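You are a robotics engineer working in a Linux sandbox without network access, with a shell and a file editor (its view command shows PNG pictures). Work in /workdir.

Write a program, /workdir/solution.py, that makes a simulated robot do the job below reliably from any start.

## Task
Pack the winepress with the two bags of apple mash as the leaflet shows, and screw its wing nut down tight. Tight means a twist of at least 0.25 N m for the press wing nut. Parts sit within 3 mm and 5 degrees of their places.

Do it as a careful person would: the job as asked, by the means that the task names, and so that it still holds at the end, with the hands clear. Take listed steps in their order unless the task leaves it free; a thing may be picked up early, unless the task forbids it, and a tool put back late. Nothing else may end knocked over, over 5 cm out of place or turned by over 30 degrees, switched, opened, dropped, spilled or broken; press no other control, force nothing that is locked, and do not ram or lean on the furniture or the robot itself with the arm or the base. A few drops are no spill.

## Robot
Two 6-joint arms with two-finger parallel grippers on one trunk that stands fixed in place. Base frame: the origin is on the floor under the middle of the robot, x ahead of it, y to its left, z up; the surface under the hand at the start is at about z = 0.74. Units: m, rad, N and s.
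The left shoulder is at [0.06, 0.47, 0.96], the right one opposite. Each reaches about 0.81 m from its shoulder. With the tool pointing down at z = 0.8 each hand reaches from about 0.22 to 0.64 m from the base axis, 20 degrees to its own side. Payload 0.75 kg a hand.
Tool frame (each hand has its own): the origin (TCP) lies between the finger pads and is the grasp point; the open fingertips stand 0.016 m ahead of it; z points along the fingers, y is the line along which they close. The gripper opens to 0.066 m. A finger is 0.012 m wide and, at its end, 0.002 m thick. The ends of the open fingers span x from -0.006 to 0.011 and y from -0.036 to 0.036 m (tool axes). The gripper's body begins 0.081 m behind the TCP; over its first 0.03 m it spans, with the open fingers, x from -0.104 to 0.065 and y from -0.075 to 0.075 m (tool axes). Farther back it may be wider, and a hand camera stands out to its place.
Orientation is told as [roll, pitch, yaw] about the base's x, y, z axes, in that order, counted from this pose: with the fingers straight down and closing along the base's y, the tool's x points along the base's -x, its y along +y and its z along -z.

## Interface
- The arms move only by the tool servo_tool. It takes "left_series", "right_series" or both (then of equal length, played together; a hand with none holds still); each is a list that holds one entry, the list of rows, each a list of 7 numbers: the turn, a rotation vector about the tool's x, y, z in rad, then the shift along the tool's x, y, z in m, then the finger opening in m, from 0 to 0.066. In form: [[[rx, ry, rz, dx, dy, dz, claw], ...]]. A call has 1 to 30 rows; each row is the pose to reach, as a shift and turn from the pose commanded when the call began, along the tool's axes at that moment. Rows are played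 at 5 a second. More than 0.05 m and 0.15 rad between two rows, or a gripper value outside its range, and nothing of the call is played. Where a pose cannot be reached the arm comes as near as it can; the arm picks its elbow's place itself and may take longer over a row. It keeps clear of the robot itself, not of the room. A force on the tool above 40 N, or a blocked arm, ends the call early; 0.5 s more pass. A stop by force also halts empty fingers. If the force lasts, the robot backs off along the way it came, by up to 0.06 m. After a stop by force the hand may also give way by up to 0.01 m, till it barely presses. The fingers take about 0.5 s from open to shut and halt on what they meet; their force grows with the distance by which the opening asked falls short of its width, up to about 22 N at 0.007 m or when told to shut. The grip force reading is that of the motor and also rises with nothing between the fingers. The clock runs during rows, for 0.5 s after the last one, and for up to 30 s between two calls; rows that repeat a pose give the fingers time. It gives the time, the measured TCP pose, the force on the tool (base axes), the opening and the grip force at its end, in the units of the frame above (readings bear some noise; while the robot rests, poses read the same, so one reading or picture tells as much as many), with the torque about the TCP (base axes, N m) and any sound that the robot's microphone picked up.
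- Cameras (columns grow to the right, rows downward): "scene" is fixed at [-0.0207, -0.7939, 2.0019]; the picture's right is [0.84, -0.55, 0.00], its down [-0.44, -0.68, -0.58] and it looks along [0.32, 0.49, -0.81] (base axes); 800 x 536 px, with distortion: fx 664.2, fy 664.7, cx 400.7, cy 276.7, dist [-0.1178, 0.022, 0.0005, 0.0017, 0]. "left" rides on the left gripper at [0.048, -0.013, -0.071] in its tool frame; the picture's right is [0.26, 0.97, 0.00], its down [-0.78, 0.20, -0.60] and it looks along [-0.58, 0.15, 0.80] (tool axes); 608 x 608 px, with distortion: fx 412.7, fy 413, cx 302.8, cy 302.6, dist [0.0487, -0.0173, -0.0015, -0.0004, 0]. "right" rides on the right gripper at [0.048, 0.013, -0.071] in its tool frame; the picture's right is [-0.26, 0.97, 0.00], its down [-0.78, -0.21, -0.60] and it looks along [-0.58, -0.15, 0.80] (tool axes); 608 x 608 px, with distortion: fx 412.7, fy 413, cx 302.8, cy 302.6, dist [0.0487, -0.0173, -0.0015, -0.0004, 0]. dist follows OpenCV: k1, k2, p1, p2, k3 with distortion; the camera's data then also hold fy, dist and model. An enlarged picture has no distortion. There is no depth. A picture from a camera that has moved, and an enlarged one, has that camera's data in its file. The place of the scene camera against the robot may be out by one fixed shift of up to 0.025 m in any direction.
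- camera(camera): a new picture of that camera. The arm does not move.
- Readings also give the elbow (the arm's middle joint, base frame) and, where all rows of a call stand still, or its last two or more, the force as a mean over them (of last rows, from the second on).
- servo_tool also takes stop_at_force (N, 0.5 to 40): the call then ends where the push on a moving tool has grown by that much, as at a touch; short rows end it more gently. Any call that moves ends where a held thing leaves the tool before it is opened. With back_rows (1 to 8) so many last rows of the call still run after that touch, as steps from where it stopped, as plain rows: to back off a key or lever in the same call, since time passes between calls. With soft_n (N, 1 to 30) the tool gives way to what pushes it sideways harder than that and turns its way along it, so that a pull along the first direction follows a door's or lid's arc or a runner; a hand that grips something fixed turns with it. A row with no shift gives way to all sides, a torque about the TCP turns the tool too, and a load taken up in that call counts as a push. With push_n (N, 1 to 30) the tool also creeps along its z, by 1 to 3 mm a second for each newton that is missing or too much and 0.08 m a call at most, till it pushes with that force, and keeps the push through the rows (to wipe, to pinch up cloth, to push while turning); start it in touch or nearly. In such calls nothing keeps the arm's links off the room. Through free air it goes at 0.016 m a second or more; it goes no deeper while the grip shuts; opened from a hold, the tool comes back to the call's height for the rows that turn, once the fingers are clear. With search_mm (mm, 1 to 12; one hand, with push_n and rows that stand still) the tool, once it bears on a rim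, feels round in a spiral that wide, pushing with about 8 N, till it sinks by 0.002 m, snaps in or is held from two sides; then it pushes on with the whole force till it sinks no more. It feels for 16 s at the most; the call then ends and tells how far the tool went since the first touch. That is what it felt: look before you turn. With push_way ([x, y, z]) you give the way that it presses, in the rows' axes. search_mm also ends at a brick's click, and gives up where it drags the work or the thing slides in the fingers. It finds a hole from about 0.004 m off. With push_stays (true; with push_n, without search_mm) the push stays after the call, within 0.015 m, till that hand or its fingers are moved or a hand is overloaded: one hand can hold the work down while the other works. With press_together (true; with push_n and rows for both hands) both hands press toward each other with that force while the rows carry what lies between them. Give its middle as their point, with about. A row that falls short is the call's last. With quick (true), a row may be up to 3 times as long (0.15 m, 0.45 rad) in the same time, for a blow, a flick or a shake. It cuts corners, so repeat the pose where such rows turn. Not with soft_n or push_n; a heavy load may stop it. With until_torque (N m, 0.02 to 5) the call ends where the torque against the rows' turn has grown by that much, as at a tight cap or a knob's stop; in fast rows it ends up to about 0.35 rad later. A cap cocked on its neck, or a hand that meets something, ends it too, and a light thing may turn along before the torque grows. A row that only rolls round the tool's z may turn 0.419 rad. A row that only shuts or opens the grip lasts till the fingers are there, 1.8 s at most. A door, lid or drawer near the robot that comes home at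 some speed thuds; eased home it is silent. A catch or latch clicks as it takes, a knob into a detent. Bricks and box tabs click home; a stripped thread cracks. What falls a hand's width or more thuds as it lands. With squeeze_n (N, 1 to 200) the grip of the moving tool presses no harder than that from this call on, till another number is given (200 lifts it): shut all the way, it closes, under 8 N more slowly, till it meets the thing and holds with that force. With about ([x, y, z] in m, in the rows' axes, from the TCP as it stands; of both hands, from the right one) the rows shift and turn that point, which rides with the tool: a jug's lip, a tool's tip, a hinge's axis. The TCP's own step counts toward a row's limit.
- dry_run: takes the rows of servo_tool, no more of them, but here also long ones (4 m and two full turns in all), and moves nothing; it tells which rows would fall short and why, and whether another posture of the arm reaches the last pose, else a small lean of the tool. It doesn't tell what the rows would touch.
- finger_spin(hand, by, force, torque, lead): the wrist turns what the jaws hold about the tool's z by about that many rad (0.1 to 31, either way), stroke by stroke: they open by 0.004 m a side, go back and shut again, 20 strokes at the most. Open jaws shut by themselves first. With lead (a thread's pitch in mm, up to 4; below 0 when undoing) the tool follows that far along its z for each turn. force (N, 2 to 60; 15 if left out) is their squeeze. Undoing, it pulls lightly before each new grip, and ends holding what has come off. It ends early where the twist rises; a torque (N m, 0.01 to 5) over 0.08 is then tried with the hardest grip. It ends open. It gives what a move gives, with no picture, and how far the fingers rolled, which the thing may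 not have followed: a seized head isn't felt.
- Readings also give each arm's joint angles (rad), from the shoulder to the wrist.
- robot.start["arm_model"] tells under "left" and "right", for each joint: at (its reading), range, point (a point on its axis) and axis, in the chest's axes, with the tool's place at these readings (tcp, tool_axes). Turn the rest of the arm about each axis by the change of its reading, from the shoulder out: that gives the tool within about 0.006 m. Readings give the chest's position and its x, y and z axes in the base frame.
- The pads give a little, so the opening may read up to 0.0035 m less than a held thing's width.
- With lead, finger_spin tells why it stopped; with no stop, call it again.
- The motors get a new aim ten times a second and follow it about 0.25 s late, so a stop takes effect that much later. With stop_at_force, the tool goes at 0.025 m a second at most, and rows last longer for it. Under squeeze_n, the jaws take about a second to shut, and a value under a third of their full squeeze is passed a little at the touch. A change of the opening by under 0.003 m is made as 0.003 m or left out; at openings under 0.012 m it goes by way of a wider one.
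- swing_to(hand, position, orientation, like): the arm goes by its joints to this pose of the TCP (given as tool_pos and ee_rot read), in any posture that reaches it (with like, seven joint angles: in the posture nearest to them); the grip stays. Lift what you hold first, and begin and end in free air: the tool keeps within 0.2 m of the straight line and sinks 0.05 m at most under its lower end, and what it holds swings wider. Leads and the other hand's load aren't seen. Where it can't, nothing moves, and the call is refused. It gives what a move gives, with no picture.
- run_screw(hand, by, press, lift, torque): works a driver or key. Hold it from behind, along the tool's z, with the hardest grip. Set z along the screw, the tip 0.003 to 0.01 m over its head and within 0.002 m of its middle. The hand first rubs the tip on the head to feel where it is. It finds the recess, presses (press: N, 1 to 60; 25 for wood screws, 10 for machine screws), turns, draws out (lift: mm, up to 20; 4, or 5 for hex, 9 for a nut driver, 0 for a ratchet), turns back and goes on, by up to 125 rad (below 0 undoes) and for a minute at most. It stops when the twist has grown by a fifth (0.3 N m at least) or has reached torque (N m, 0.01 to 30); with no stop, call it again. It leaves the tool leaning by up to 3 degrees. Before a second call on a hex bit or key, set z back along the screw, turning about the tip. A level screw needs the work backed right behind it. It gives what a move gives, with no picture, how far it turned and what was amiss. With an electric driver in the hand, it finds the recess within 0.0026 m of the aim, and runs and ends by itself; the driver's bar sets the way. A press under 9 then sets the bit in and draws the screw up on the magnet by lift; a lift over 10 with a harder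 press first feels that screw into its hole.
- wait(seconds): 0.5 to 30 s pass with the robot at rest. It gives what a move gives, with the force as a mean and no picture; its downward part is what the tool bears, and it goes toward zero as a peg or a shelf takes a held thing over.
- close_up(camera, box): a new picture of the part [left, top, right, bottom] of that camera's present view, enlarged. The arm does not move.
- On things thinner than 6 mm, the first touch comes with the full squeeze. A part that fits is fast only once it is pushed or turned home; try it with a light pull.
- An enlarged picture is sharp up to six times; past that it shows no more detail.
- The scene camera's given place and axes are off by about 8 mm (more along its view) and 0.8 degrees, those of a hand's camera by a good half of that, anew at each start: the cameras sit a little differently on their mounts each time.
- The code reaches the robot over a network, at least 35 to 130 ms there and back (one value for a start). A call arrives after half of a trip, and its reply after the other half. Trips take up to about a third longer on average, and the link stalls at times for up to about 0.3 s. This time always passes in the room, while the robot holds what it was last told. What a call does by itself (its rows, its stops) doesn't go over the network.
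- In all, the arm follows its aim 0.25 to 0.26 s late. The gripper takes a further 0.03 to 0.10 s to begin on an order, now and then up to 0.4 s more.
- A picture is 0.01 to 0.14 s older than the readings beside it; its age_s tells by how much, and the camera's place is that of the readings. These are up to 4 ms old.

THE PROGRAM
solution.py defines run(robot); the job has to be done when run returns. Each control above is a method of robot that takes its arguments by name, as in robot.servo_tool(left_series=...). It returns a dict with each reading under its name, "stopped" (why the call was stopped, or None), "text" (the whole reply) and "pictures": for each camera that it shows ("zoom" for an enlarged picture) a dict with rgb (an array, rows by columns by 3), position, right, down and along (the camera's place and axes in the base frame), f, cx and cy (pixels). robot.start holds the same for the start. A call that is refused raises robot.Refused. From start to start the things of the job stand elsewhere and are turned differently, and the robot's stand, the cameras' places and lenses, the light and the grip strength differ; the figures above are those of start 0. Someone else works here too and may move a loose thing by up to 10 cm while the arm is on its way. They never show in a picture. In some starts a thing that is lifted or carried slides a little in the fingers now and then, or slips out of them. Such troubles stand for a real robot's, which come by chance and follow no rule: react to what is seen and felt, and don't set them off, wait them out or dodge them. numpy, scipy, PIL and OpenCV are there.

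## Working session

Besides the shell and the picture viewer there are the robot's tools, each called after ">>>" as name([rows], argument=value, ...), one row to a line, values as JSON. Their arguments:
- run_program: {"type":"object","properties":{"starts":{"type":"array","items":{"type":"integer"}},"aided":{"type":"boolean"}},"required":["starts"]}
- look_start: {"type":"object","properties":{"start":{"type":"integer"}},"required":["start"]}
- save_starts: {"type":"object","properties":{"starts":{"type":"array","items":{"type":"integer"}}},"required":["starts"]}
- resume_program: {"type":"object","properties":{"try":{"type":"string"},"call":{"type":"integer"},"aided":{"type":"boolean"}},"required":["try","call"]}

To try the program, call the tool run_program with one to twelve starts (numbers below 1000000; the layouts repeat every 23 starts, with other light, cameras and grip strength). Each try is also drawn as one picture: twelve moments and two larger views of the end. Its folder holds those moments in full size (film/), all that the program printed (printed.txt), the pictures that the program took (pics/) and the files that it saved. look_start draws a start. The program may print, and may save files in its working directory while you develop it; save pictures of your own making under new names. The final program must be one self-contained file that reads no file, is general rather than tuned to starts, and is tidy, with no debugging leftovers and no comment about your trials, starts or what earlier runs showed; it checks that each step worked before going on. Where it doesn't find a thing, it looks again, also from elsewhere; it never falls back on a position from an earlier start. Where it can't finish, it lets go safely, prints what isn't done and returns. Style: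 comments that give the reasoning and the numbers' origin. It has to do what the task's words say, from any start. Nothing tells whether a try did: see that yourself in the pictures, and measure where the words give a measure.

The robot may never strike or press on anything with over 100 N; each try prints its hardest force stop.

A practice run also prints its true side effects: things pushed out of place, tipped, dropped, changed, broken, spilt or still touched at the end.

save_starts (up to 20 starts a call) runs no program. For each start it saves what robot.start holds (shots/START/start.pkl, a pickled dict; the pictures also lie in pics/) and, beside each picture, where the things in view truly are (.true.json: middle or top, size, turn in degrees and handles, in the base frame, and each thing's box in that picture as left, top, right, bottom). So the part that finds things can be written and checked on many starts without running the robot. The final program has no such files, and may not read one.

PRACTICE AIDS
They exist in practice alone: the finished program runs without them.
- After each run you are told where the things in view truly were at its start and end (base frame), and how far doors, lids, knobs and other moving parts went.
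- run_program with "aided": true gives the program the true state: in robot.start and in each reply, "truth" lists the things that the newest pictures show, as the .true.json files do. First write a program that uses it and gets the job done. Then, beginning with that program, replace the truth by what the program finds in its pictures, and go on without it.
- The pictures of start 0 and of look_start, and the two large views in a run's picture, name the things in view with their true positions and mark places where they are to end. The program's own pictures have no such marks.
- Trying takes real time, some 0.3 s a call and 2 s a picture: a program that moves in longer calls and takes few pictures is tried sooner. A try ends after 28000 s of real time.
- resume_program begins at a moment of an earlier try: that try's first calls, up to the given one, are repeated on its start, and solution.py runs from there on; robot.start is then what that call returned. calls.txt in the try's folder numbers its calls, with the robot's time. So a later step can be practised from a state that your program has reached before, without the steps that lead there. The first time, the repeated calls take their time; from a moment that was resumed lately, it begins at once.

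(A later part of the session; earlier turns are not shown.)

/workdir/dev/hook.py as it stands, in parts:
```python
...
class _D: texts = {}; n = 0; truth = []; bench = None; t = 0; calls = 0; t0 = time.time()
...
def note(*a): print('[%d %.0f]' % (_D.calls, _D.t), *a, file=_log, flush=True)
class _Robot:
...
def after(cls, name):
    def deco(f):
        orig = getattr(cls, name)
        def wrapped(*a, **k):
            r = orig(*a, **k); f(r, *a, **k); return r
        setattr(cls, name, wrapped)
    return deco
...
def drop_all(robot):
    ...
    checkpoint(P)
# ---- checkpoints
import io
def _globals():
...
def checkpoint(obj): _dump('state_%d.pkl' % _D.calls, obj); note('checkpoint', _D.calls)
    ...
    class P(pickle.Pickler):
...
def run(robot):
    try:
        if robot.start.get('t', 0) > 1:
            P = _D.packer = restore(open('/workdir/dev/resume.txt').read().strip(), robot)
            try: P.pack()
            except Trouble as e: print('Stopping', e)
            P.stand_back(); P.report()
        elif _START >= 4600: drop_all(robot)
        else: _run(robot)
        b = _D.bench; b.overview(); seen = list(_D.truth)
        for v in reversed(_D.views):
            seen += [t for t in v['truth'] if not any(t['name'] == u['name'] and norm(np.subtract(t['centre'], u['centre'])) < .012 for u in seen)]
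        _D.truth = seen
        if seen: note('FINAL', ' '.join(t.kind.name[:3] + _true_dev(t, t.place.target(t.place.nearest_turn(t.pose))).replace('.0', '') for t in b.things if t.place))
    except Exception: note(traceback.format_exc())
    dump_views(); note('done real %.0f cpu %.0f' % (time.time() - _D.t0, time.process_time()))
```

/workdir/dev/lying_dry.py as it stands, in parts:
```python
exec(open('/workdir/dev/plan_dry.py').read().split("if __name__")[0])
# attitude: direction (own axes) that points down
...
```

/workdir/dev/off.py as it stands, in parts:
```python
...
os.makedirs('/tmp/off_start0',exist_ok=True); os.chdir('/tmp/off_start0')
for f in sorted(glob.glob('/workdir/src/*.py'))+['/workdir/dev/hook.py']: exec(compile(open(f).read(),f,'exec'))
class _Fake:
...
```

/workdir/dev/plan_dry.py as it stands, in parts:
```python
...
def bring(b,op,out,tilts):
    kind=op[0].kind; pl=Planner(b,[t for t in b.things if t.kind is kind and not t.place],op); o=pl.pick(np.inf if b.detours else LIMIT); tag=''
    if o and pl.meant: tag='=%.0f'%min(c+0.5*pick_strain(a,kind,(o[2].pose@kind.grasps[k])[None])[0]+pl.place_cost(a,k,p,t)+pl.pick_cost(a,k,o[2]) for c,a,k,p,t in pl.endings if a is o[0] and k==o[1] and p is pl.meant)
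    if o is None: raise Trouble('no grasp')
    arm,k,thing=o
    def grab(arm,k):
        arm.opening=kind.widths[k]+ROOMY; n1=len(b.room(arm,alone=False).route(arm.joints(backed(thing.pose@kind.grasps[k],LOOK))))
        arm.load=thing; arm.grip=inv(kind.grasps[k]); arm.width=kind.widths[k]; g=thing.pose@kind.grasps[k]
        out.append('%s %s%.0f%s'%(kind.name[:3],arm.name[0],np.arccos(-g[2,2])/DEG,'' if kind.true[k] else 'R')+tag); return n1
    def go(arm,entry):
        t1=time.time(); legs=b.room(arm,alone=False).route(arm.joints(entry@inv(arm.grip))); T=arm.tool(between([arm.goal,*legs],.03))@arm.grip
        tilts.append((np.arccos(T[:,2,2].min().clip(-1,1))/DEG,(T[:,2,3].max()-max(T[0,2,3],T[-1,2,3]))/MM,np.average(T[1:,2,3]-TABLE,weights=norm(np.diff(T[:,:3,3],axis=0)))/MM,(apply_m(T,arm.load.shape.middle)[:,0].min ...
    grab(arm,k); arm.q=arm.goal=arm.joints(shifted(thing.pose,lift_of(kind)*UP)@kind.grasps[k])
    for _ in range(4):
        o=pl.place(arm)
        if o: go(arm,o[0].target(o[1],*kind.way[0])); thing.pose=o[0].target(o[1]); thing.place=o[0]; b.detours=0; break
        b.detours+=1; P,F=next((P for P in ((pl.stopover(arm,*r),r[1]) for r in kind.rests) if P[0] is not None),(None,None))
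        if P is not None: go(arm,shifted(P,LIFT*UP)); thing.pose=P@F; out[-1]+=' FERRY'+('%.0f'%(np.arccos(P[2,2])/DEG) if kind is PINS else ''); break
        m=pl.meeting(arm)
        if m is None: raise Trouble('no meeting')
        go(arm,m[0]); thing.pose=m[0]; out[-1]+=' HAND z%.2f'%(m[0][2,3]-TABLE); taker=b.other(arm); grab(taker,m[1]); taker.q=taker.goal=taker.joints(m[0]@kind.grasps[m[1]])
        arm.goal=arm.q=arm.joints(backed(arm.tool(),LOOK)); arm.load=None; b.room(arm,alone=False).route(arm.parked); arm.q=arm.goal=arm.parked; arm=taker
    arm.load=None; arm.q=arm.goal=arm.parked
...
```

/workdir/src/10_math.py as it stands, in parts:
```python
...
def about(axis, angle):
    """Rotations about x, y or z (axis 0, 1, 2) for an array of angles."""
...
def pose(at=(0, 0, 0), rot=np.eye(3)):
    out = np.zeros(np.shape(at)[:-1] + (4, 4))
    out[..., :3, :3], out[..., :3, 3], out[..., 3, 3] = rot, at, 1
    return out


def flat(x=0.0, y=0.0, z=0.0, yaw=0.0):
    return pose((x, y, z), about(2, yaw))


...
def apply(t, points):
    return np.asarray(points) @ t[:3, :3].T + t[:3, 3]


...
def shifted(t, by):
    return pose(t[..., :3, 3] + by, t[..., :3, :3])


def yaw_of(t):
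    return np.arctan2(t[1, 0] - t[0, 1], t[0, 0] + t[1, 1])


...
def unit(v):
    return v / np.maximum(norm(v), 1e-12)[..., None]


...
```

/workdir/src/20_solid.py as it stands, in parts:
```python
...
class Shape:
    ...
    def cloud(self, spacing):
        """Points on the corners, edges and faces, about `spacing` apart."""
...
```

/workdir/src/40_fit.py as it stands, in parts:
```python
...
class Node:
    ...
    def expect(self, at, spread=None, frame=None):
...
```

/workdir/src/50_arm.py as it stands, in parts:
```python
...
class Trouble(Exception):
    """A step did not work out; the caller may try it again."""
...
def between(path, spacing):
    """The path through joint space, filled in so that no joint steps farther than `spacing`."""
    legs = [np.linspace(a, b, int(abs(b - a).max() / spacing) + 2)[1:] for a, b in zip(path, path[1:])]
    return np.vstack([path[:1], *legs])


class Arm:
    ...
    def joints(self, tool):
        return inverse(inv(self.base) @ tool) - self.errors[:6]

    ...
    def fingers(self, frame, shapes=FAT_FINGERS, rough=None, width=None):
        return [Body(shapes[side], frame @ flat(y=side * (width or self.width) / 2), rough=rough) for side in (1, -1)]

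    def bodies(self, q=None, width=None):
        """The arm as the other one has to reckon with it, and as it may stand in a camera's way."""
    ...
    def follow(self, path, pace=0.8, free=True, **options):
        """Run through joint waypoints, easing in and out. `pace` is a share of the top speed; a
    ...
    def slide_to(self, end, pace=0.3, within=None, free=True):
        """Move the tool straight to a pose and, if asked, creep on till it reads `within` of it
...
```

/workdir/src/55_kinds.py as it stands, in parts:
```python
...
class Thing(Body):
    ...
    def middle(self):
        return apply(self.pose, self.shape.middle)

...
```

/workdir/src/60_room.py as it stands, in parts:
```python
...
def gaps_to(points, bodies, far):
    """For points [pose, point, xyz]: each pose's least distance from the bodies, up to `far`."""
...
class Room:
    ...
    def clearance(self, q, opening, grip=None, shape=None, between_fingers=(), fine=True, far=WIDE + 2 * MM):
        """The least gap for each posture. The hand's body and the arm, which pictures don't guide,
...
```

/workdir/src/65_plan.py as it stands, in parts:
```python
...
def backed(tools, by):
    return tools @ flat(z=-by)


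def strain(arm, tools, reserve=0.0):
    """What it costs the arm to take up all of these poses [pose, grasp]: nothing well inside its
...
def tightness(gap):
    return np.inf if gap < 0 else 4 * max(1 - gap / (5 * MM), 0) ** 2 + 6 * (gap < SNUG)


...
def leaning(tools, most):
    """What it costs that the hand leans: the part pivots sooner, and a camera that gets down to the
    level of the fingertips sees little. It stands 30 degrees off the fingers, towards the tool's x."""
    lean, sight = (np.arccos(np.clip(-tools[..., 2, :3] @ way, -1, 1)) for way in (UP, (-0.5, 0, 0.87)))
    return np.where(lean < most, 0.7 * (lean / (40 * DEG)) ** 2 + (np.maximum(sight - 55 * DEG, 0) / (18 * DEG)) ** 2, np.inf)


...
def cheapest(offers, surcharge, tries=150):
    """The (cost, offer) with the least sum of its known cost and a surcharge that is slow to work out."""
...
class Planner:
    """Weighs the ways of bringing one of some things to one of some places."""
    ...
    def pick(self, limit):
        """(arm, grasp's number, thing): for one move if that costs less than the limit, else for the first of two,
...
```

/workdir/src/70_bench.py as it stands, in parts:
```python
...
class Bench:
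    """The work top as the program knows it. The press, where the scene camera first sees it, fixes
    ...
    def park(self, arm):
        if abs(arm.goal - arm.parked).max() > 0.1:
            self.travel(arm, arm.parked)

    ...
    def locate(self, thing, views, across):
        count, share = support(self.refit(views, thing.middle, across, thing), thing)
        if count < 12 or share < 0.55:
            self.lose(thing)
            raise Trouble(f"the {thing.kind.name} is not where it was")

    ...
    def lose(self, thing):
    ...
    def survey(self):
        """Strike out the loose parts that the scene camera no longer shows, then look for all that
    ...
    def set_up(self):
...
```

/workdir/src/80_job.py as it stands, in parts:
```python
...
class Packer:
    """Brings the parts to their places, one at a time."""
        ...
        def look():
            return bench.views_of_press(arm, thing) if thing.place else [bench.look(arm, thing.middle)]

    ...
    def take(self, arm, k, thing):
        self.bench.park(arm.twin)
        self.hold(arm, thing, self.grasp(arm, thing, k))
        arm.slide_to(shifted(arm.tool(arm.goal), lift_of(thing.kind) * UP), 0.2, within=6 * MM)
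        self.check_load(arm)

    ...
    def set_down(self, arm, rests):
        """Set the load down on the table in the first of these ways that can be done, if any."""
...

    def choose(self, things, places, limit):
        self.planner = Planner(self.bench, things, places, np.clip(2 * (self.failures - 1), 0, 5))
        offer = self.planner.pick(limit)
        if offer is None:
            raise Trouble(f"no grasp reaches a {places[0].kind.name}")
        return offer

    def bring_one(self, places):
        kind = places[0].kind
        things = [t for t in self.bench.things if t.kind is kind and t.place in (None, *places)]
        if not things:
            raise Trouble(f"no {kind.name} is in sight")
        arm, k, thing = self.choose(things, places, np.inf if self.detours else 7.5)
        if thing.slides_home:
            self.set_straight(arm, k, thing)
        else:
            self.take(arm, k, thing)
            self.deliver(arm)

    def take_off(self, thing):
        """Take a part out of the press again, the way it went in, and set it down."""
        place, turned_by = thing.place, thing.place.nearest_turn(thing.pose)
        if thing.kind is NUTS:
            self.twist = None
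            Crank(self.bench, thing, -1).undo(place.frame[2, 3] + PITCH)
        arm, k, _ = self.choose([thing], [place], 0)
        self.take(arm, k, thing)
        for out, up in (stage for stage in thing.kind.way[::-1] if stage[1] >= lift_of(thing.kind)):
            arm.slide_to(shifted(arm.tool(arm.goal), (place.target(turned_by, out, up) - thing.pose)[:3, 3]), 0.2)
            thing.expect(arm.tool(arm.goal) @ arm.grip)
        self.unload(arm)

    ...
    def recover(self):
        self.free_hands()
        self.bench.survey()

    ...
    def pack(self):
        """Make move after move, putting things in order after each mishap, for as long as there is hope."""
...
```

```bash
cd /workdir; grep -E -B3 "STOPPED.*left the tool|does not lie|fingers closed" runs/024_start10[45]/log.txt runs/019_start[034]/log.txt runs/026_start10[69]/log.txt runs/02[01]_start{16,100}/log.txt 2>/dev/null | grep -E "STOPPED|load f|TROUBLE" | cut -c6-175 | head -50
```

```text
024_start104/log.txt:[1557 2604] TROUBLE f658 the fingers closed to 0 mm on the block
024_start105/log.txt-[488 650]   load f243 False 0.85 slid <0.0 0.0 -0.0 | 0.0 0.0 0.0> err (2.1 -0.5 -0.6 | 0.5 t1.6) f232 373 0.82 fix [ 0.1 -0.5  0. ] 0.13 w 6.7 F [ 0
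024_start105/log.txt:[488 650] TROUBLE f243 the pin does not lie in the hand as it should
019_start0/log.txt-[892 1178]   load f476 False 0.85 slid <0.0 -0.0 0.0 | 0.0 0.0 0.0> err (6.1 -0.4 16.3 | -14.9 t0.9) f471 186 0.89 fix [ 0.8 -0.4 -0.7] 0.21 w 30.2 F [
019_start0/log.txt:[892 1178] TROUBLE f476 the wing nut does not lie in the hand as it should
019_start0/log.txt:[894 1181] STOPPED servo_tool stopped in row 4 (right hand): the held thing left the tool; the commanded pose is now the measured one
019_start3/log.txt:[411 569] STOPPED servo_tool stopped in row 8 (right hand): the held thing left the tool; the commanded pose is now the measured one
019_start3/log.txt-[824 1062]   load f440 True 0.95 slid <-0.6 -0.2 0.2 | 0.1 -0.2 -0.1> err (0.4 1.3 0.9 | 0.1 t0.5) f434 676 0.83 fix [-0.5 -1.1 -2.9] 0.15 w 22.8 F [ 4
019_start3/log.txt:[825 1066] STOPPED servo_tool stopped in row 14 (right hand): the held thing left the tool; the commanded pose is now the measured one
019_start4/log.txt-[132 239]   load f87 True 0.95 slid <0.1 -0.0 0.1 | -0.0 -0.9 0.8> err (0.4 -2.5 2.1 | 0.5 t1.3) f81 511 0.81 fix [ 0.1  0.9 -0.6] 0.27 w 42.6 F [ 1.2 
019_start4/log.txt:[133 242] STOPPED servo_tool stopped in row 9 (left hand): the held thing left the tool; the commanded pose is now the measured one
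026_start106/log.txt-[936 1306]   load f406 True 0.96 slid <0.3 0.1 0.8 | -0.1 -0.1 0.5> err (0.4 -0.1 -0.1 | -0.1 t0.3) f400 721 0.85 fix [-0.2  0.2 -0.1] 0.14 w 22.8 F 
026_start106/log.txt:[937 1311] STOPPED servo_tool stopped in row 12 (right hand): the held thing left the tool; the commanded pose is now the measured one
026_start106/log.txt-[1069 1519]   load f484 True 0.95 slid <0.1 -0.0 0.4 | 0.3 0.3 0.0> err (-0.3 0.0 0.5 | 0.3 t0.3) f458 538 0.85 fix [-0.7  0.7  0.1] 0.16 w 30.3 F [ 
026_start106/log.txt:[1070 1522] STOPPED servo_tool stopped in row 7 (right hand): the held thing left the tool; the commanded pose is now the measured one
026_start109/log.txt:[949 1326] STOPPED servo_tool stopped in row 5 (right hand): the held thing left the tool; the commanded pose is now the measured one
020_start16/log.txt-[519 764]   load f274 True 0.96 slid <-0.1 0.2 0.3 | -0.1 -0.1 -0.1> err (-2.1 -2.4 3.0 | -0.1 t1.1) f268 800 0.78 fix [-0.3  0.2 -0.7] 0.21 w 16.9 F 
020_start16/log.txt:[521 770] STOPPED servo_tool stopped in row 12 (left hand): the held thing left the tool; the commanded pose is now the measured one
021_start100/log.txt-[262 398]   load f191 True 0.91 slid <0.8 0.2 0.3 | 0.3 0.7 0.9> err (0.9 0.2 0.1 | -0.2 t1.3) f181 370 0.88 fix [ 0.4 -0.3  0.3] 0.37 w 8.8 F [ 0.4 
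021_start100/log.txt:[263 402] STOPPED servo_tool stopped in row 8 (right hand): the held thing left the tool; the commanded pose is now the measured one
```

```bash
cd /workdir; cat > src/77_shove.py <<'E'


# ---------------------------------------------------------------- where no grasp gets hold of a part

FORK = 16 * MM                      # the fingertips push side by side, this far apart
STAND_OFF = 8 * MM
# A bag on its side is 2 mm too long for the fingers. Fingertips that rub up one of its ends roll it over
# the other: this is that end's arc (forward, up), drawn out by a quarter so that they keep pressing.
ROLL_UP = np.array([(3, 0), (19, 20), (42, 35), (69, 42), (88, 42)]) * MM


class Shove:
    """Stands a fallen bag up, or slides a part to where there is more room for the hand."""

    def __init__(self, bench, thing):
        self.bench, self.thing, offers = bench, thing, []
        rots = np.array([about(0, side * DEG) @ about(1, -lean * DEG) @ DOWN @ about(2, flip) for flip in (0, np.pi)
                         for lean in range(-24, 61, 12) for side in range(-48, 49, 12)])
        # The tools that have the leading edge of their fingertips at the origin.
        edges = np.array([(-1.3, 0, 14), (8.7, 0, 14)]) * MM @ np.swapaxes(rots, 1, 2)
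        hands = pose(-edges[np.arange(len(rots)), edges[..., 0].argmax(1)], rots)
        for cost, frame, path, least_lean, travel in self.strokes():
            tools = np.array([frame @ shifted(hands, (forward, 0, up)) for forward, up in ((-STAND_OFF, 0), *path)])
            tools = np.array([backed(tools[0], LOOK), *tools, backed(tools[-1], 40 * MM)])
            for arm in bench.arms:
                costs = cost + strain(arm, tools) + leaning(tools[0], 70 * DEG) + np.where(rots[:, 0, 2] > np.sin(least_lean), 0, np.inf)
                offers += [(costs[n], arm, tools[:, n], frame[:3, 0] * travel) for n in np.flatnonzero(costs < np.inf)]
        self.offer = cheapest(offers, self.surcharge, tries=900)[1]

    def strokes(self):
        """(cost, frame at the first touch with x forward, path, the hand's least lean, how far the part goes)"""
        bench, thing, chance = self.bench, self.thing, self.bench.chance
        points, others = apply(thing.pose, thing.shape.cloud(6 * MM)), bench.bodies([thing])
        floor, top = points[:, 2].min(), points[:, 2].max()
        options = [(heading, floor + height, chance.normal(0, thing.shape.radius / 6), [(travel, 0)], -np.pi / 2, travel, 6 + 2 * chance.random())
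                   for heading in np.arange(24) * 15 * DEG for height in (5 * MM, 10 * MM, 16 * MM) for travel in (0.03, 0.06)]
        if thing.kind is BAGS and abs(thing.pose[2, 2]) < 0.5:
            height = top - (14 if thing.pose[2, 0] > 0 else 9) * MM           # just under the end's rounded rim
            options += [(np.arctan2(*side * thing.pose[1::-1, 2]), height, 0, ROLL_UP, 20 * DEG, 0.07, 0) for side in (1, -1)]
        for heading, height, aside, path, least_lean, travel, cost in options:
            frame = flat(*thing.middle[:2], height, heading) @ flat(y=aside)
            local = apply(inv(frame), points)
            met = local[(abs(local[:, 1]) < FORK / 2 + 4 * MM) & (local[:, 2] > -MM), 0]
            swept = (points[::5] + np.linspace(0, travel, 5)[:, None, None] * frame[:3, 0] + 2 * MM * UP).astype(np.float32)
            gaps, edge = gaps_to(swept, others, 0.06), swept[..., 0].min(1) - bench.area[0]
            if len(met) and gaps.min() > min(gaps[0] - MM, 3 * MM) and edge[-1] > min(edge[0], 0.02):
                x, y, _ = swept[-1].mean(0)
                cost += 50 * (0.06 - gaps[-1]) + 10 * np.hypot(x - 0.38, max(abs(y) - 0.25, 0))      # towards easy reach
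                yield cost, frame @ flat(met.min()), path, least_lean, travel

    def surcharge(self, arm, tools, _):
        room, q = self.bench.room(arm, [self.thing]), arm.joints(tools)
        gap = room.clearance(between(q[:2], 0.05), FORK, between_fingers=[self.thing], far=6 * MM).min()
        return tightness(gap if gap < 0 else min(gap, room.clearance(between(q[1:], 0.05), FORK, far=6 * MM).min()))

    def carry_out(self):
        bench, thing, (arm, tools, travel) = self.bench, self.thing, self.offer
        bench.park(arm.twin)
        arm.opening, own, views = FORK, inv(thing.pose), []
        bench.travel(arm, arm.joints(tools[0]))
        for tool in (backed(tools[1], 30 * MM), tools[1]):
            views.append(bench.look(arm, thing.middle))
            bench.locate(thing, views, 5)
            # The stroke follows the part as it is seen now, but keeps level.
            change = thing.pose @ own
            change = pose(thing.middle, about(2, yaw_of(change))) @ pose(-apply(inv(change), thing.middle))
            arm.slide_to(change @ tool, within=1.5 * MM)
        arm.follow(arm.joints(change @ tools[2:-1]), 0.12, free=False, stop_at_force=25)
        arm.slide_to(change @ tools[-1])
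        thing.expect(shifted(thing.pose, travel))
        bench.lose(thing)
E
python3 - <<'E'
import sys,re,glob; sys.path.insert(0,'/workdir/tools'); from ed import *
cut('80','''    def choose(self, things, places, limit):''','''        if thing.slides_home:''','''    def choose(self, things, places, limit):
        self.planner = Planner(self.bench, things, places, np.clip(2 * (self.failures - 1), 0, 5))
        return self.planner.pick(limit)

    def shove(self, things):
        shoves = (Shove(self.bench, thing) for thing in things if not thing.place)
        shove = next((shove for shove in shoves if shove.offer), None)
        if shove is None:
            raise Trouble(f"no hand gets at a {things[0].kind.name}")
        shove.carry_out()

    def bring_one(self, places):
        kind = places[0].kind
        things = [t for t in self.bench.things if t.kind is kind and t.place in (None, *places)]
        if not things:
            raise Trouble(f"no {kind.name} is in sight")
        offer = self.choose(things, places, np.inf if self.detours else 7.5)
        if offer is None:
            return self.shove(things)
        arm, k, thing = offer
''')
sub('80','''        arm, k, _ = self.choose([thing], [place], 0)
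        self.take(arm, k, thing)
''','''        offer = self.choose([thing], [place], 0)
        if offer is None:
            raise Trouble(f"no grasp gets the {thing.kind.name} out again")
        self.take(*offer)
        arm = offer[0]
''')
sub('dev/hook.py',"# ---- checkpoints\n",'''def lay_out(robot):
    b = Bench(robot); b.set_up(); P = _D.packer = Packer(b)
    for k, tilts in ((0, (-35, 40)), (1, (35, 35))):
        places = b.steps[k]
        for thing, tilt in zip([t for t in b.things if t.kind is places[0].kind], tilts):
            if (_START // 2300) % 2 != (k + 1) % 2: continue
            try:
                P.planner = Planner(b, [thing], places); offer = P.planner.pick(0); P.take(*offer); P.planner.endings = []
                att = about(1, tilt * DEG); fall = pose(thing.shape.middle + (np.sign(tilt) * .04, 0, -.02), about(1, np.sign(tilt) * np.pi / 2 - tilt * DEG)) @ pose(-thing.shape.middle)
                P.set_down(offer[0], [(att, fall)]); b.survey()
            except Trouble: P.recover()
    checkpoint(P); finish_exp(P)
def finish_exp(P):
    k = 1 - (_START // 2300) % 2; P.bench.steps = P.bench.steps[k:k + 1]; P.twist = 1; _D.moves_left = 9
    try: P.pack()
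    except Trouble as e: print('Stopping', e)
_next = Packer.next_move
def _nm(p):
    _D.moves_left = getattr(_D, 'moves_left', 999) - 1
    return _D.moves_left >= 0 and _next(p)
Packer.next_move = _nm
@after(Shove, '__init__')
def _(r, s, b, t): note('SHOVE', t.kind.name, t.middle, s.offer and (s.offer[0].name, 'travel', s.offer[2], 'z', s.offer[1][1][:3, 2], 'n', len(s.offer[1])))
@after(Shove, 'carry_out')
def _(r, s): note('SHOVED', s.offer[0].force)
# ---- checkpoints
''')
sub('dev/hook.py',"        elif _START >= 4600: drop_all(robot)","        elif _START >= 6900: lay_out(robot)\n        elif _START >= 4600: drop_all(robot)")
sub('dev/plan_dry.py',"    if o is None: raise Trouble('no grasp')\n","""    if o is None:
        t=pl.things[0]; s=Shove(b,t)
        if not s.offer: raise Trouble('no grasp')
        tip=len(s.offer[1])>5; out.append('    %s%.0f'%('TIP' if tip else 'PUSH',np.arccos(-s.offer[1][0][2,2])/DEG)); t.pose=shifted(t.pose,s.offer[2])
        if tip: t.pose=flat(*(t.middle-.015*unit(s.offer[2]))[:2],TABLE,np.arctan2(*s.offer[2][1::-1])+np.pi*(t.pose[2,0]<0))@pose(-BAG.middle*(1,1,0))
        return
""")
E
cat tools/build.py; timeout 550 python3 dev/lying_dry.py 10 bag_face bag_back pin_flat
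```

```text
"""build.py [dev file ...]: concatenates src/*.py (and development hooks) into solution.py"""
import glob,sys
open('/workdir/solution.py','w').write(''.join(open(f).read() for f in sorted(glob.glob('/workdir/src/*.py'))+sys.argv[1:]))
bag_face 0 L17 at [0.49 0.05] r148: PUSH12 PUSH12 PUSH27 PUSH17  FAIL 5s
bag_face 1 L9 at [ 0.4  -0.11] r151: PUSH0 PUSH0 PUSH12 TIP24  FAIL 3s
bag_face 2 L16 at [0.61 0.1 ] r148: no grasp  FAIL 8s
bag_face 3 L16 at [0.63 0.2 ] r241: TIP42 l20 FERRY l28=2 4s
bag_face 4 L14 at [0.33 0.1 ] r193: TIP24 l36=4 4s
bag_face 5 L13 at [0.49 0.05] r154: PUSH12 PUSH24 PUSH12 TIP27  FAIL 3s
bag_face 6 L8 at [ 0.36 -0.21] r148: PUSH27 PUSH0 PUSH24 PUSH0  FAIL 5s
bag_face 7 L18 at [0.32 0.03] r153: TIP24 l28=2 8s
bag_face 8 L14 at [0.36 0.15] r219: PUSH0 PUSH0 PUSH0 PUSH0  FAIL 2s
bag_face 9 L8 at [ 0.35 -0.21] r162: PUSH0 PUSH12 PUSH24 no grasp  FAIL 8s
bag_back 0 L17 at [0.49 0.05] r148: PUSH24 PUSH24 PUSH24 PUSH27  FAIL 6s
bag_back 1 L9 at [0.43 0.04] r183: TIP27 r36=4 6s
bag_back 2 L16 at [0.61 0.1 ] r148: no grasp  FAIL 7s
bag_back 3 L16 at [0.63 0.2 ] r241: TIP42 l20 FERRY l28=2 6s
bag_back 4 L14 at [0.33 0.1 ] r193: TIP24 l28=2 3s
bag_back 5 L13 at [0.49 0.05] r154: PUSH12 PUSH24 PUSH27 TIP33  FAIL 3s
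bag_back 6 L8 at [ 0.36 -0.21] r148: PUSH0 PUSH12 PUSH0 PUSH12  FAIL 4s
bag_back 7 L18 at [0.41 0.11] r163: TIP42 r20=1 5s
bag_back 8 L14 at [0.36 0.15] r219: PUSH12 PUSH0 PUSH12 PUSH12  FAIL 11s
bag_back 9 L8 at [ 0.35 -0.21] r162: PUSH0 PUSH12 PUSH12 PUSH12  FAIL 8s
pin_flat 0 L17 at [ 0.47 -0.24] r143: r18 FERRY90 l30=5 5s
pin_flat 1 L9 at [ 0.5  -0.25] r157: r10 FERRY90 r30=5 4s
pin_flat 2 L16 at [ 0.32 -0.12] r214: r2 FERRY90 r30=6 4s
pin_flat 3 L16 at [ 0.38 -0.26] r288: r0 FERRY90 r30=6 3s
pin_flat 4 L14 at [ 0.27 -0.19] r228: r0 FERRY90 r0 FERRY90 r0 FERRY90 r0 FERRY90  FAIL 15s
pin_flat 5 L13 at [ 0.39 -0.19] r141: PUSH12 PUSH12 PUSH27 PUSH27  FAIL 32s
pin_flat 6 L8 at [ 0.34 -0.26] r193: r0 FERRY90 l30=6 3s
pin_flat 7 L18 at [ 0.36 -0.21] r182: r0 FERRY90 r30=6 5s
pin_flat 8 L14 at [ 0.49 -0.16] r112: r22 3s
pin_flat 9 L8 at [ 0.51 -0.25] r97: no grasp  FAIL 9s
```

```bash
cd /workdir && ls && wc -l src/* && ls runs | tail -8 && ls dev tools
```

```text
bak
dev
pics
runs
shots
solution.py
src
start0
tools
v
    86 src/10_math.py
   103 src/20_solid.py
    86 src/25_parts.py
    96 src/35_view.py
   212 src/40_fit.py
   178 src/45_search.py
   236 src/50_arm.py
   132 src/55_kinds.py
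   167 src/60_room.py
   217 src/65_plan.py
   428 src/70_bench.py
   137 src/75_crank.py
    71 src/77_shove.py
   421 src/80_job.py
  2570 total
026_start108
026_start109
026_start110
026_start111
027_start109
028_start109
029_start0
030_start0
dev:
acc.py
armfit.py
ba.py
base0.py
cam0.py
cam_true.py
colours.pkl
crankx.py
env.py
exam.py
exam_all.py
exp_cal.py
exp_nut.py
exp_run.py
exp_tuck.py
hist.py
hook.py
inject.txt
kin0.py
lying_dry.py
off.py
par1.pkl
par2.pkl
par3.pkl
par3_old.pkl
plan_dry.py
presses.pkl
rel.py
resume.txt
scene_test.py
scenecams.pkl
shapes_p.py
slides.py
stats.py
survey_test.py
top.py
util.py
views2.pkl

tools:
build.py
crops.py
ed.py
mont.py
show.sh
```

```bash
cd /workdir && cat src/10_math.py src/20_solid.py src/25_parts.py
```

```text
from functools import lru_cache

import cv2
import numpy as np
from scipy import ndimage
from scipy.optimize import least_squares
from scipy.sparse.csgraph import dijkstra
from scipy.spatial import ConvexHull
from scipy.spatial.transform import Rotation

MM = 1e-3
DEG = np.pi / 180
TABLE = 0.74                        # height of the work top, from the task sheet
UP = np.array([0.0, 0.0, 1.0])


# ---------------------------------------------------------------- poses (4 x 4 matrices)

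def turn(vector):
    return cv2.Rodrigues(np.asarray(vector, float))[0]


def turn_of(rot):
    return Rotation.from_matrix(rot).as_rotvec()


def about(axis, angle):
    """Rotations about x, y or z (axis 0, 1, 2) for an array of angles."""
    out, i, j = np.zeros(np.shape(angle) + (3, 3)), (axis + 1) % 3, (axis + 2) % 3
    out[..., axis, axis] = 1
    out[..., i, i] = out[..., j, j] = np.cos(angle)
    out[..., j, i], out[..., i, j] = np.sin(angle), -np.sin(angle)
    return out


def pose(at=(0, 0, 0), rot=np.eye(3)):
    out = np.zeros(np.shape(at)[:-1] + (4, 4))
    out[..., :3, :3], out[..., :3, 3], out[..., 3, 3] = rot, at, 1
    return out


def flat(x=0.0, y=0.0, z=0.0, yaw=0.0):
    return pose((x, y, z), about(2, yaw))


def inv(t):
    return pose(-t[:3, :3].T @ t[:3, 3], t[:3, :3].T)


def apply(t, points):
    return np.asarray(points) @ t[:3, :3].T + t[:3, 3]


def step(six):
    """The pose for a shift (first three numbers) and a rotation vector (last three)."""
    return pose(six[:3], turn(six[3:]))


def step_of(t):
    return np.r_[t[:3, 3], turn_of(t[:3, :3])]


def shifted(t, by):
    return pose(t[..., :3, 3] + by, t[..., :3, :3])


def yaw_of(t):
    return np.arctan2(t[1, 0] - t[0, 1], t[0, 0] + t[1, 1])


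def wrap(angle, period=2 * np.pi):
    return (angle + period / 2) % period - period / 2


def norm(v):
    return np.linalg.norm(v, axis=-1)


def unit(v):
    return v / np.maximum(norm(v), 1e-12)[..., None]


def square(axes):
    """The rotation nearest to three rounded axes."""
    u, _, v = np.linalg.svd(np.array(axes, float).T)
    return u @ v


# ---------------------------------------------------------------- solids

GREEN, RED, WOOD, BROWN, CLOTH, BLACK, PAPER, OTHER = range(8)


class Shape:
    """A union of convex pieces, each given as (colour, its corners in mm)."""

    def __init__(self, pieces):
        corners, edges, sides, planes, owner = [], [], [], [], []
        for index, (_, points) in enumerate(pieces):
            points = np.reshape(points, (-1, 3)) * MM
            hull = ConvexHull(points)
            # Triangles that lie in one plane make one face, and only edges between faces are kept.
            face = (abs(hull.equations[:, None] - hull.equations).max(-1) < 1e-6).argmax(1)
            first, face = np.unique(face, return_inverse=True)
            triangle, corner = np.nonzero(face[:, None] < face[hull.neighbors])
            edges.append(sum(map(len, corners)) + hull.simplices[triangle[:, None], (corner[:, None] + (1, 2)) % 3])
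            sides.append(sum(map(len, planes)) + np.c_[face[triangle], face[hull.neighbors[triangle, corner]]])
            owner += [index] * len(triangle)
            corners.append(points)
            planes.append(hull.equations[first] * (1, 1, 1, -1))
        self.pieces = corners
        self.colour = np.array([colour for colour, _ in pieces])
        self.corners, self.planes = np.vstack(corners), np.vstack(planes)
        self.edges, self.sides, self.owner = np.vstack(edges), np.vstack(sides), np.array(owner)
        self.middles = np.array([(p.min(0) + p.max(0)) / 2 for p in corners])
        self.radii = np.array([norm(p - m).max() for p, m in zip(corners, self.middles)])
        self.middle = (self.corners.min(0) + self.corners.max(0)) / 2
        self.half = self.corners.max(0) - self.middle
        self.radius = norm(self.corners - self.middle).max()
        self.piece_planes, self.firsts = planes, np.cumsum([0] + [len(p) for p in planes[:-1]])

    def distance(self, points):
        """A lower bound of each point's distance from the shape; below zero inside it."""
        beyond = points @ self.planes[:, :3].T.astype(np.float32) - self.planes[:, 3].astype(np.float32)
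        return np.maximum.reduceat(beyond, self.firsts, axis=1).min(1)

    @lru_cache
    def cloud(self, spacing):
        """Points on the corners, edges and faces, about `spacing` apart."""
        points = [self.corners] + [np.linspace(a, b, int(norm(b - a) / spacing) + 2) for a, b in self.corners[self.edges]]
        for corners, planes in zip(self.pieces, self.piece_planes):
            grid = np.stack(np.meshgrid(*map(np.arange, corners.min(0), corners.max(0), [spacing] * 3)), -1).reshape(-1, 3)
            beyond = grid @ planes[:, :3].T - planes[:, 3]
            skin = (beyond.max(1) < 1e-6) & (beyond.max(1) > -spacing)
            points.append((grid - beyond.max(1)[:, None] * planes[beyond.argmax(1), :3])[skin])
        points = np.vstack(points)
        first = np.unique(np.round(points / spacing), axis=0, return_index=True)[1]
        return points[np.union1d(first, np.arange(len(self.corners) if len(self.corners) < 50 else 0))]

    def cast(self, origin, rays):
        """Distance, piece and face normal at which each unit ray first meets the shape."""
        depth, piece = np.full(len(rays), np.inf), np.zeros(len(rays), int)
        normal = np.zeros((len(rays), 3))
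        to = self.middles - origin
        near = (rays @ to.T) ** 2 > (to ** 2).sum(1) - self.radii ** 2
        for index in np.flatnonzero(near.any(0)):
            which, planes = np.flatnonzero(near[:, index]), self.piece_planes[index]
            slope = rays[which] @ planes[:, :3].T
            reach = (planes[:, 3] - planes[:, :3] @ origin) / np.where(slope == 0, 1e-12, slope)
            enter = np.where(slope < 0, reach, -np.inf)
            leave = np.where(slope >= 0, reach, np.inf).min(1)
            face, first = enter.argmax(1), enter.max(1)
            hit = (first < leave) & (first > 0) & (first < depth[which])
            which = which[hit]
            depth[which], piece[which], normal[which] = first[hit], index, planes[face[hit], :3]
        return depth, piece, normal


def prism(outline, low, high):
    return [[(x, y, z) for x, y in outline] for z in (low, high)]


def box(x0, x1, y0, y1, z0, z1):
    return prism([(x0, y0), (x1, y0), (x1, y1), (x0, y1)], z0, z1)


def arc(radius, start, end, count):
    return [(radius * np.cos(a), radius * np.sin(a)) for a in np.linspace(start, end, count)]


def lathe(profile, count, x=0.0, y=0.0):
    """A round piece about an upright axis; profile lists (radius, height)."""
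    return [[(x + u, y + v, z) for u, v in arc(r, 0, 2 * np.pi, count + 1)[:-1]] for r, z in profile]


def hoop(section, start, end, count):
    """The pieces of a ring about z; section lists (radius, height)."""
    cuts = np.linspace(start, end, count + 1)
    return [[[(r * np.cos(a), r * np.sin(a), z) for r, z in section] for a in ends] for ends in zip(cuts, cuts[1:])]


def turned(rings, vector):
    return np.array(rings, float) @ turn(vector).T


def segment(radius, cut, count):
    """The part of a circle beyond the line x = cut."""
    half = np.arccos(cut / radius)
    return arc(radius, -half, half, count)


# ---------------------------------------------------------------- the things (mm, measured in pictures)

def press_shape():
    """Origin on the table under the spindle, the spout towards -x, the rib along y. Pieces reach
    into one another, because a hollow corner shows only as a soft shadow and makes a poor edge."""
    rib = [[(-1.5, y, 51), (1.5, y, 51), (1.5, y, 67.5), (0, y, 72), (-1.5, y, 67.5)] for y in (-80, 80)]
    pieces = [(RED, lathe([(83.5, 49.5), (88, 56)], 24)), (RED, lathe([(55, 51), (55, 60.5), (52.1, 64)], 40)),
              (RED, rib), (BLACK, lathe([(6.7, 55), (6.7, 226.5), (5, 228.6)], 16))]
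    pieces += [(RED, rings) for rings in hoop([(85, 70), (90, 70), (90, 57), (85, 51)], 0, 2 * np.pi, 48)]
    leg = [box(88, 100, -8.1, 8.1, 5.5, 0)[0], box(51, 74, -8.1, 8.1, 49.5, 0)[0]]
    for angle in (0, 120 * DEG, -120 * DEG):
        pieces += [(RED, turned(rings, (0, 0, angle))) for rings in (box(84.8, 121.3, -12.4, 12.4, 0, 5.5), leg)]
    return Shape(pieces + [(RED, box(-108, -89, -5.5, 5.5, 47, 54.5)), (RED, box(-115.5, -107, -5.5, 5.5, 37.5, 48.5))])


def bag_shape():
    """As for all half-round parts: origin under the middle of the arc, which bulges along x."""
    levels = ((46.5, 12.8, 0), (51.5, 11, 6.2), (52.2, 9.9, 59.6), (50, 11.5, 65.5), (44, 13.9, 68.3))
    return Shape([(CLOTH, [[(x + 0.4, 0.98 * y, z) for x, y in segment(r, cut, 15)] for r, cut, z in levels])])


def basket_shape():
    pieces = [(WOOD, turned(box(57.4, 65, -9.1, 9.1, 0, 89.6), (0, 0, a))) for a in STAVES]
    for low, high in ((15.8, 30), (72, 86)):
        band = [(65.9, low), (67.5, low), (67.5, high), (65.9, high)]
        pieces += [(RED, rings) for rings in hoop(band, -85.8 * DEG, 85.8 * DEG, 16)]
    return Shape(pieces + [(RED, lathe([(6.85, 70), (6.85, 90)], 16, SOCKET[0], side * SOCKET[1])) for side in (1, -1)])


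def board_shape():
    wing = [(2, 8.7)] + arc(55.1, 9.1 * DEG, 87.9 * DEG, 9)
    outlines = wing, [(x, -y) for x, y in wing], [(9, 8.7), (9, -8.7)] + arc(55.1, -9.1 * DEG, 9.1 * DEG, 3)
    return Shape([(BROWN, prism(outline, 0, 13.3)) for outline in outlines]
                 + [(BROWN, box(19.6, 37.2, -38.9, 38.9, 13.3, 29.3))])


def pin_shape():
    """Origin under the head, which is wide along x; the two prongs hang below."""
    head = [(-15.8, 0), (15.8, 0), (15.8, 16.7), (12, 19.9), (-12, 19.9), (-15.8, 16.7)]
    return Shape([(BLACK, [[(x, y, z) for x, z in head] for y in (-3.7, 3.7)])]
                 + [(BLACK, lathe([(2.2, -24), (2.2, 0)], 12, side * SOCKET[0], 0)) for side in (1, -1)])


def nut_shape():
    """Origin under the flange, the wings along x."""
    pieces = [lathe([(34.1, 0), (34.1, 3.8), (15.5, 7.1)], 32), lathe([(15.5, 7.1), (15.5, 33.6)], 24)]
    for profile in ([(5.4, 10), (5.4, 47)], [(5.4, 46), (7.9, 51.4), (8, 57), (4, 61)]):
        pieces += [turned(lathe(profile, 12), (0, side * np.pi / 2, 0)) + (0, 0, 24.9) for side in (1, -1)]
    return Shape([(BLACK, rings) for rings in pieces])


def finger_pieces(side, fat=0.0):
    """In the tool's axes, with the gripping face at y = 0, and fatter all round if asked."""
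    levels = ((-1.3, 8.7, 0, 1.7, 14), (-15.3, 16.3, 3.9, 19.5, -25), (-25, 22, 6, 24, -52))
    rings = np.array([box(x0 - fat, x1 + fat, y0 - fat, y1 + fat, z + fat, 0)[0]
                      for x0, x1, y0, y1, z in levels]) * (1, side, 1)
    return [(BLACK, rings[:2]), (BLACK, rings[1:]), (BLACK, np.array(box(-25, 31, 6, 24, -74, -42)) * (1, side, 1))]


def palm_shape(side):
    """Rail, motor, the housing behind the hand and the hand camera on its stalk."""
    boxes = ((-21, 21, -75, 75, -100, -74), (-39, 22, -30, 30, -165, -86), (-114, -39, -26, 26, -142, -96),
             (21, 65, -13 * side - 13, -13 * side + 13, -96, -73))
    return Shape([(BLACK, box(*b)) for b in boxes])


@lru_cache
def limb_shape(length):
    return Shape([(BLACK, lathe([(42, -25), (42, length / MM + 25)], 8))])


STAVES = np.linspace(-75, 75, 8) * DEG
SOCKET = (10.8, 75.5)
PRESS, BAG, BASKET, BOARD, PIN, NUT = (press_shape(), bag_shape(), basket_shape(), board_shape(),
                                       pin_shape(), nut_shape())
BLOCK = Shape([(WOOD, box(-42.3, 42.3, -11.9, 11.9, 0.3, 21.5))])        # 85 x 24 x 22, less its rounded edges
HOLDER = Shape([(WOOD, box(-50, 50, -26, 26, 0, 30))])
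FULL_HOLDER = Shape([(WOOD, box(-50, 50, -26, 26, 0, 30))] + [(BLACK, box(x - 4, x + 4, -16, 16, 30, 50)) for x in (26, -26)])
HOLES = [flat(x * MM, 0, 30 * MM, np.pi / 2) for x in (26, -26)]      # where the pins stand in their holder
FINGERS, FAT_FINGERS = ({side: Shape(finger_pieces(side, fat)) for side in (1, -1)} for fat in (0.0, 1.2))
FINGER_TIPS, FINGER_ROOTS = ({side: Shape(finger_pieces(side)[part]) for side in (1, -1)} for part in (slice(1), slice(1, 3)))
# An A3 sheet that leans back by 30 degrees, in strips so that its slope shows in the height map.
LEAFLET = Shape([(PAPER, [box(x, 151, -210, 210, z, z)[0] for x, z in ((0.577 * low, low), (0.577 * low + 25, low + 43))])
                 for low in range(0, 257, 43)])
```

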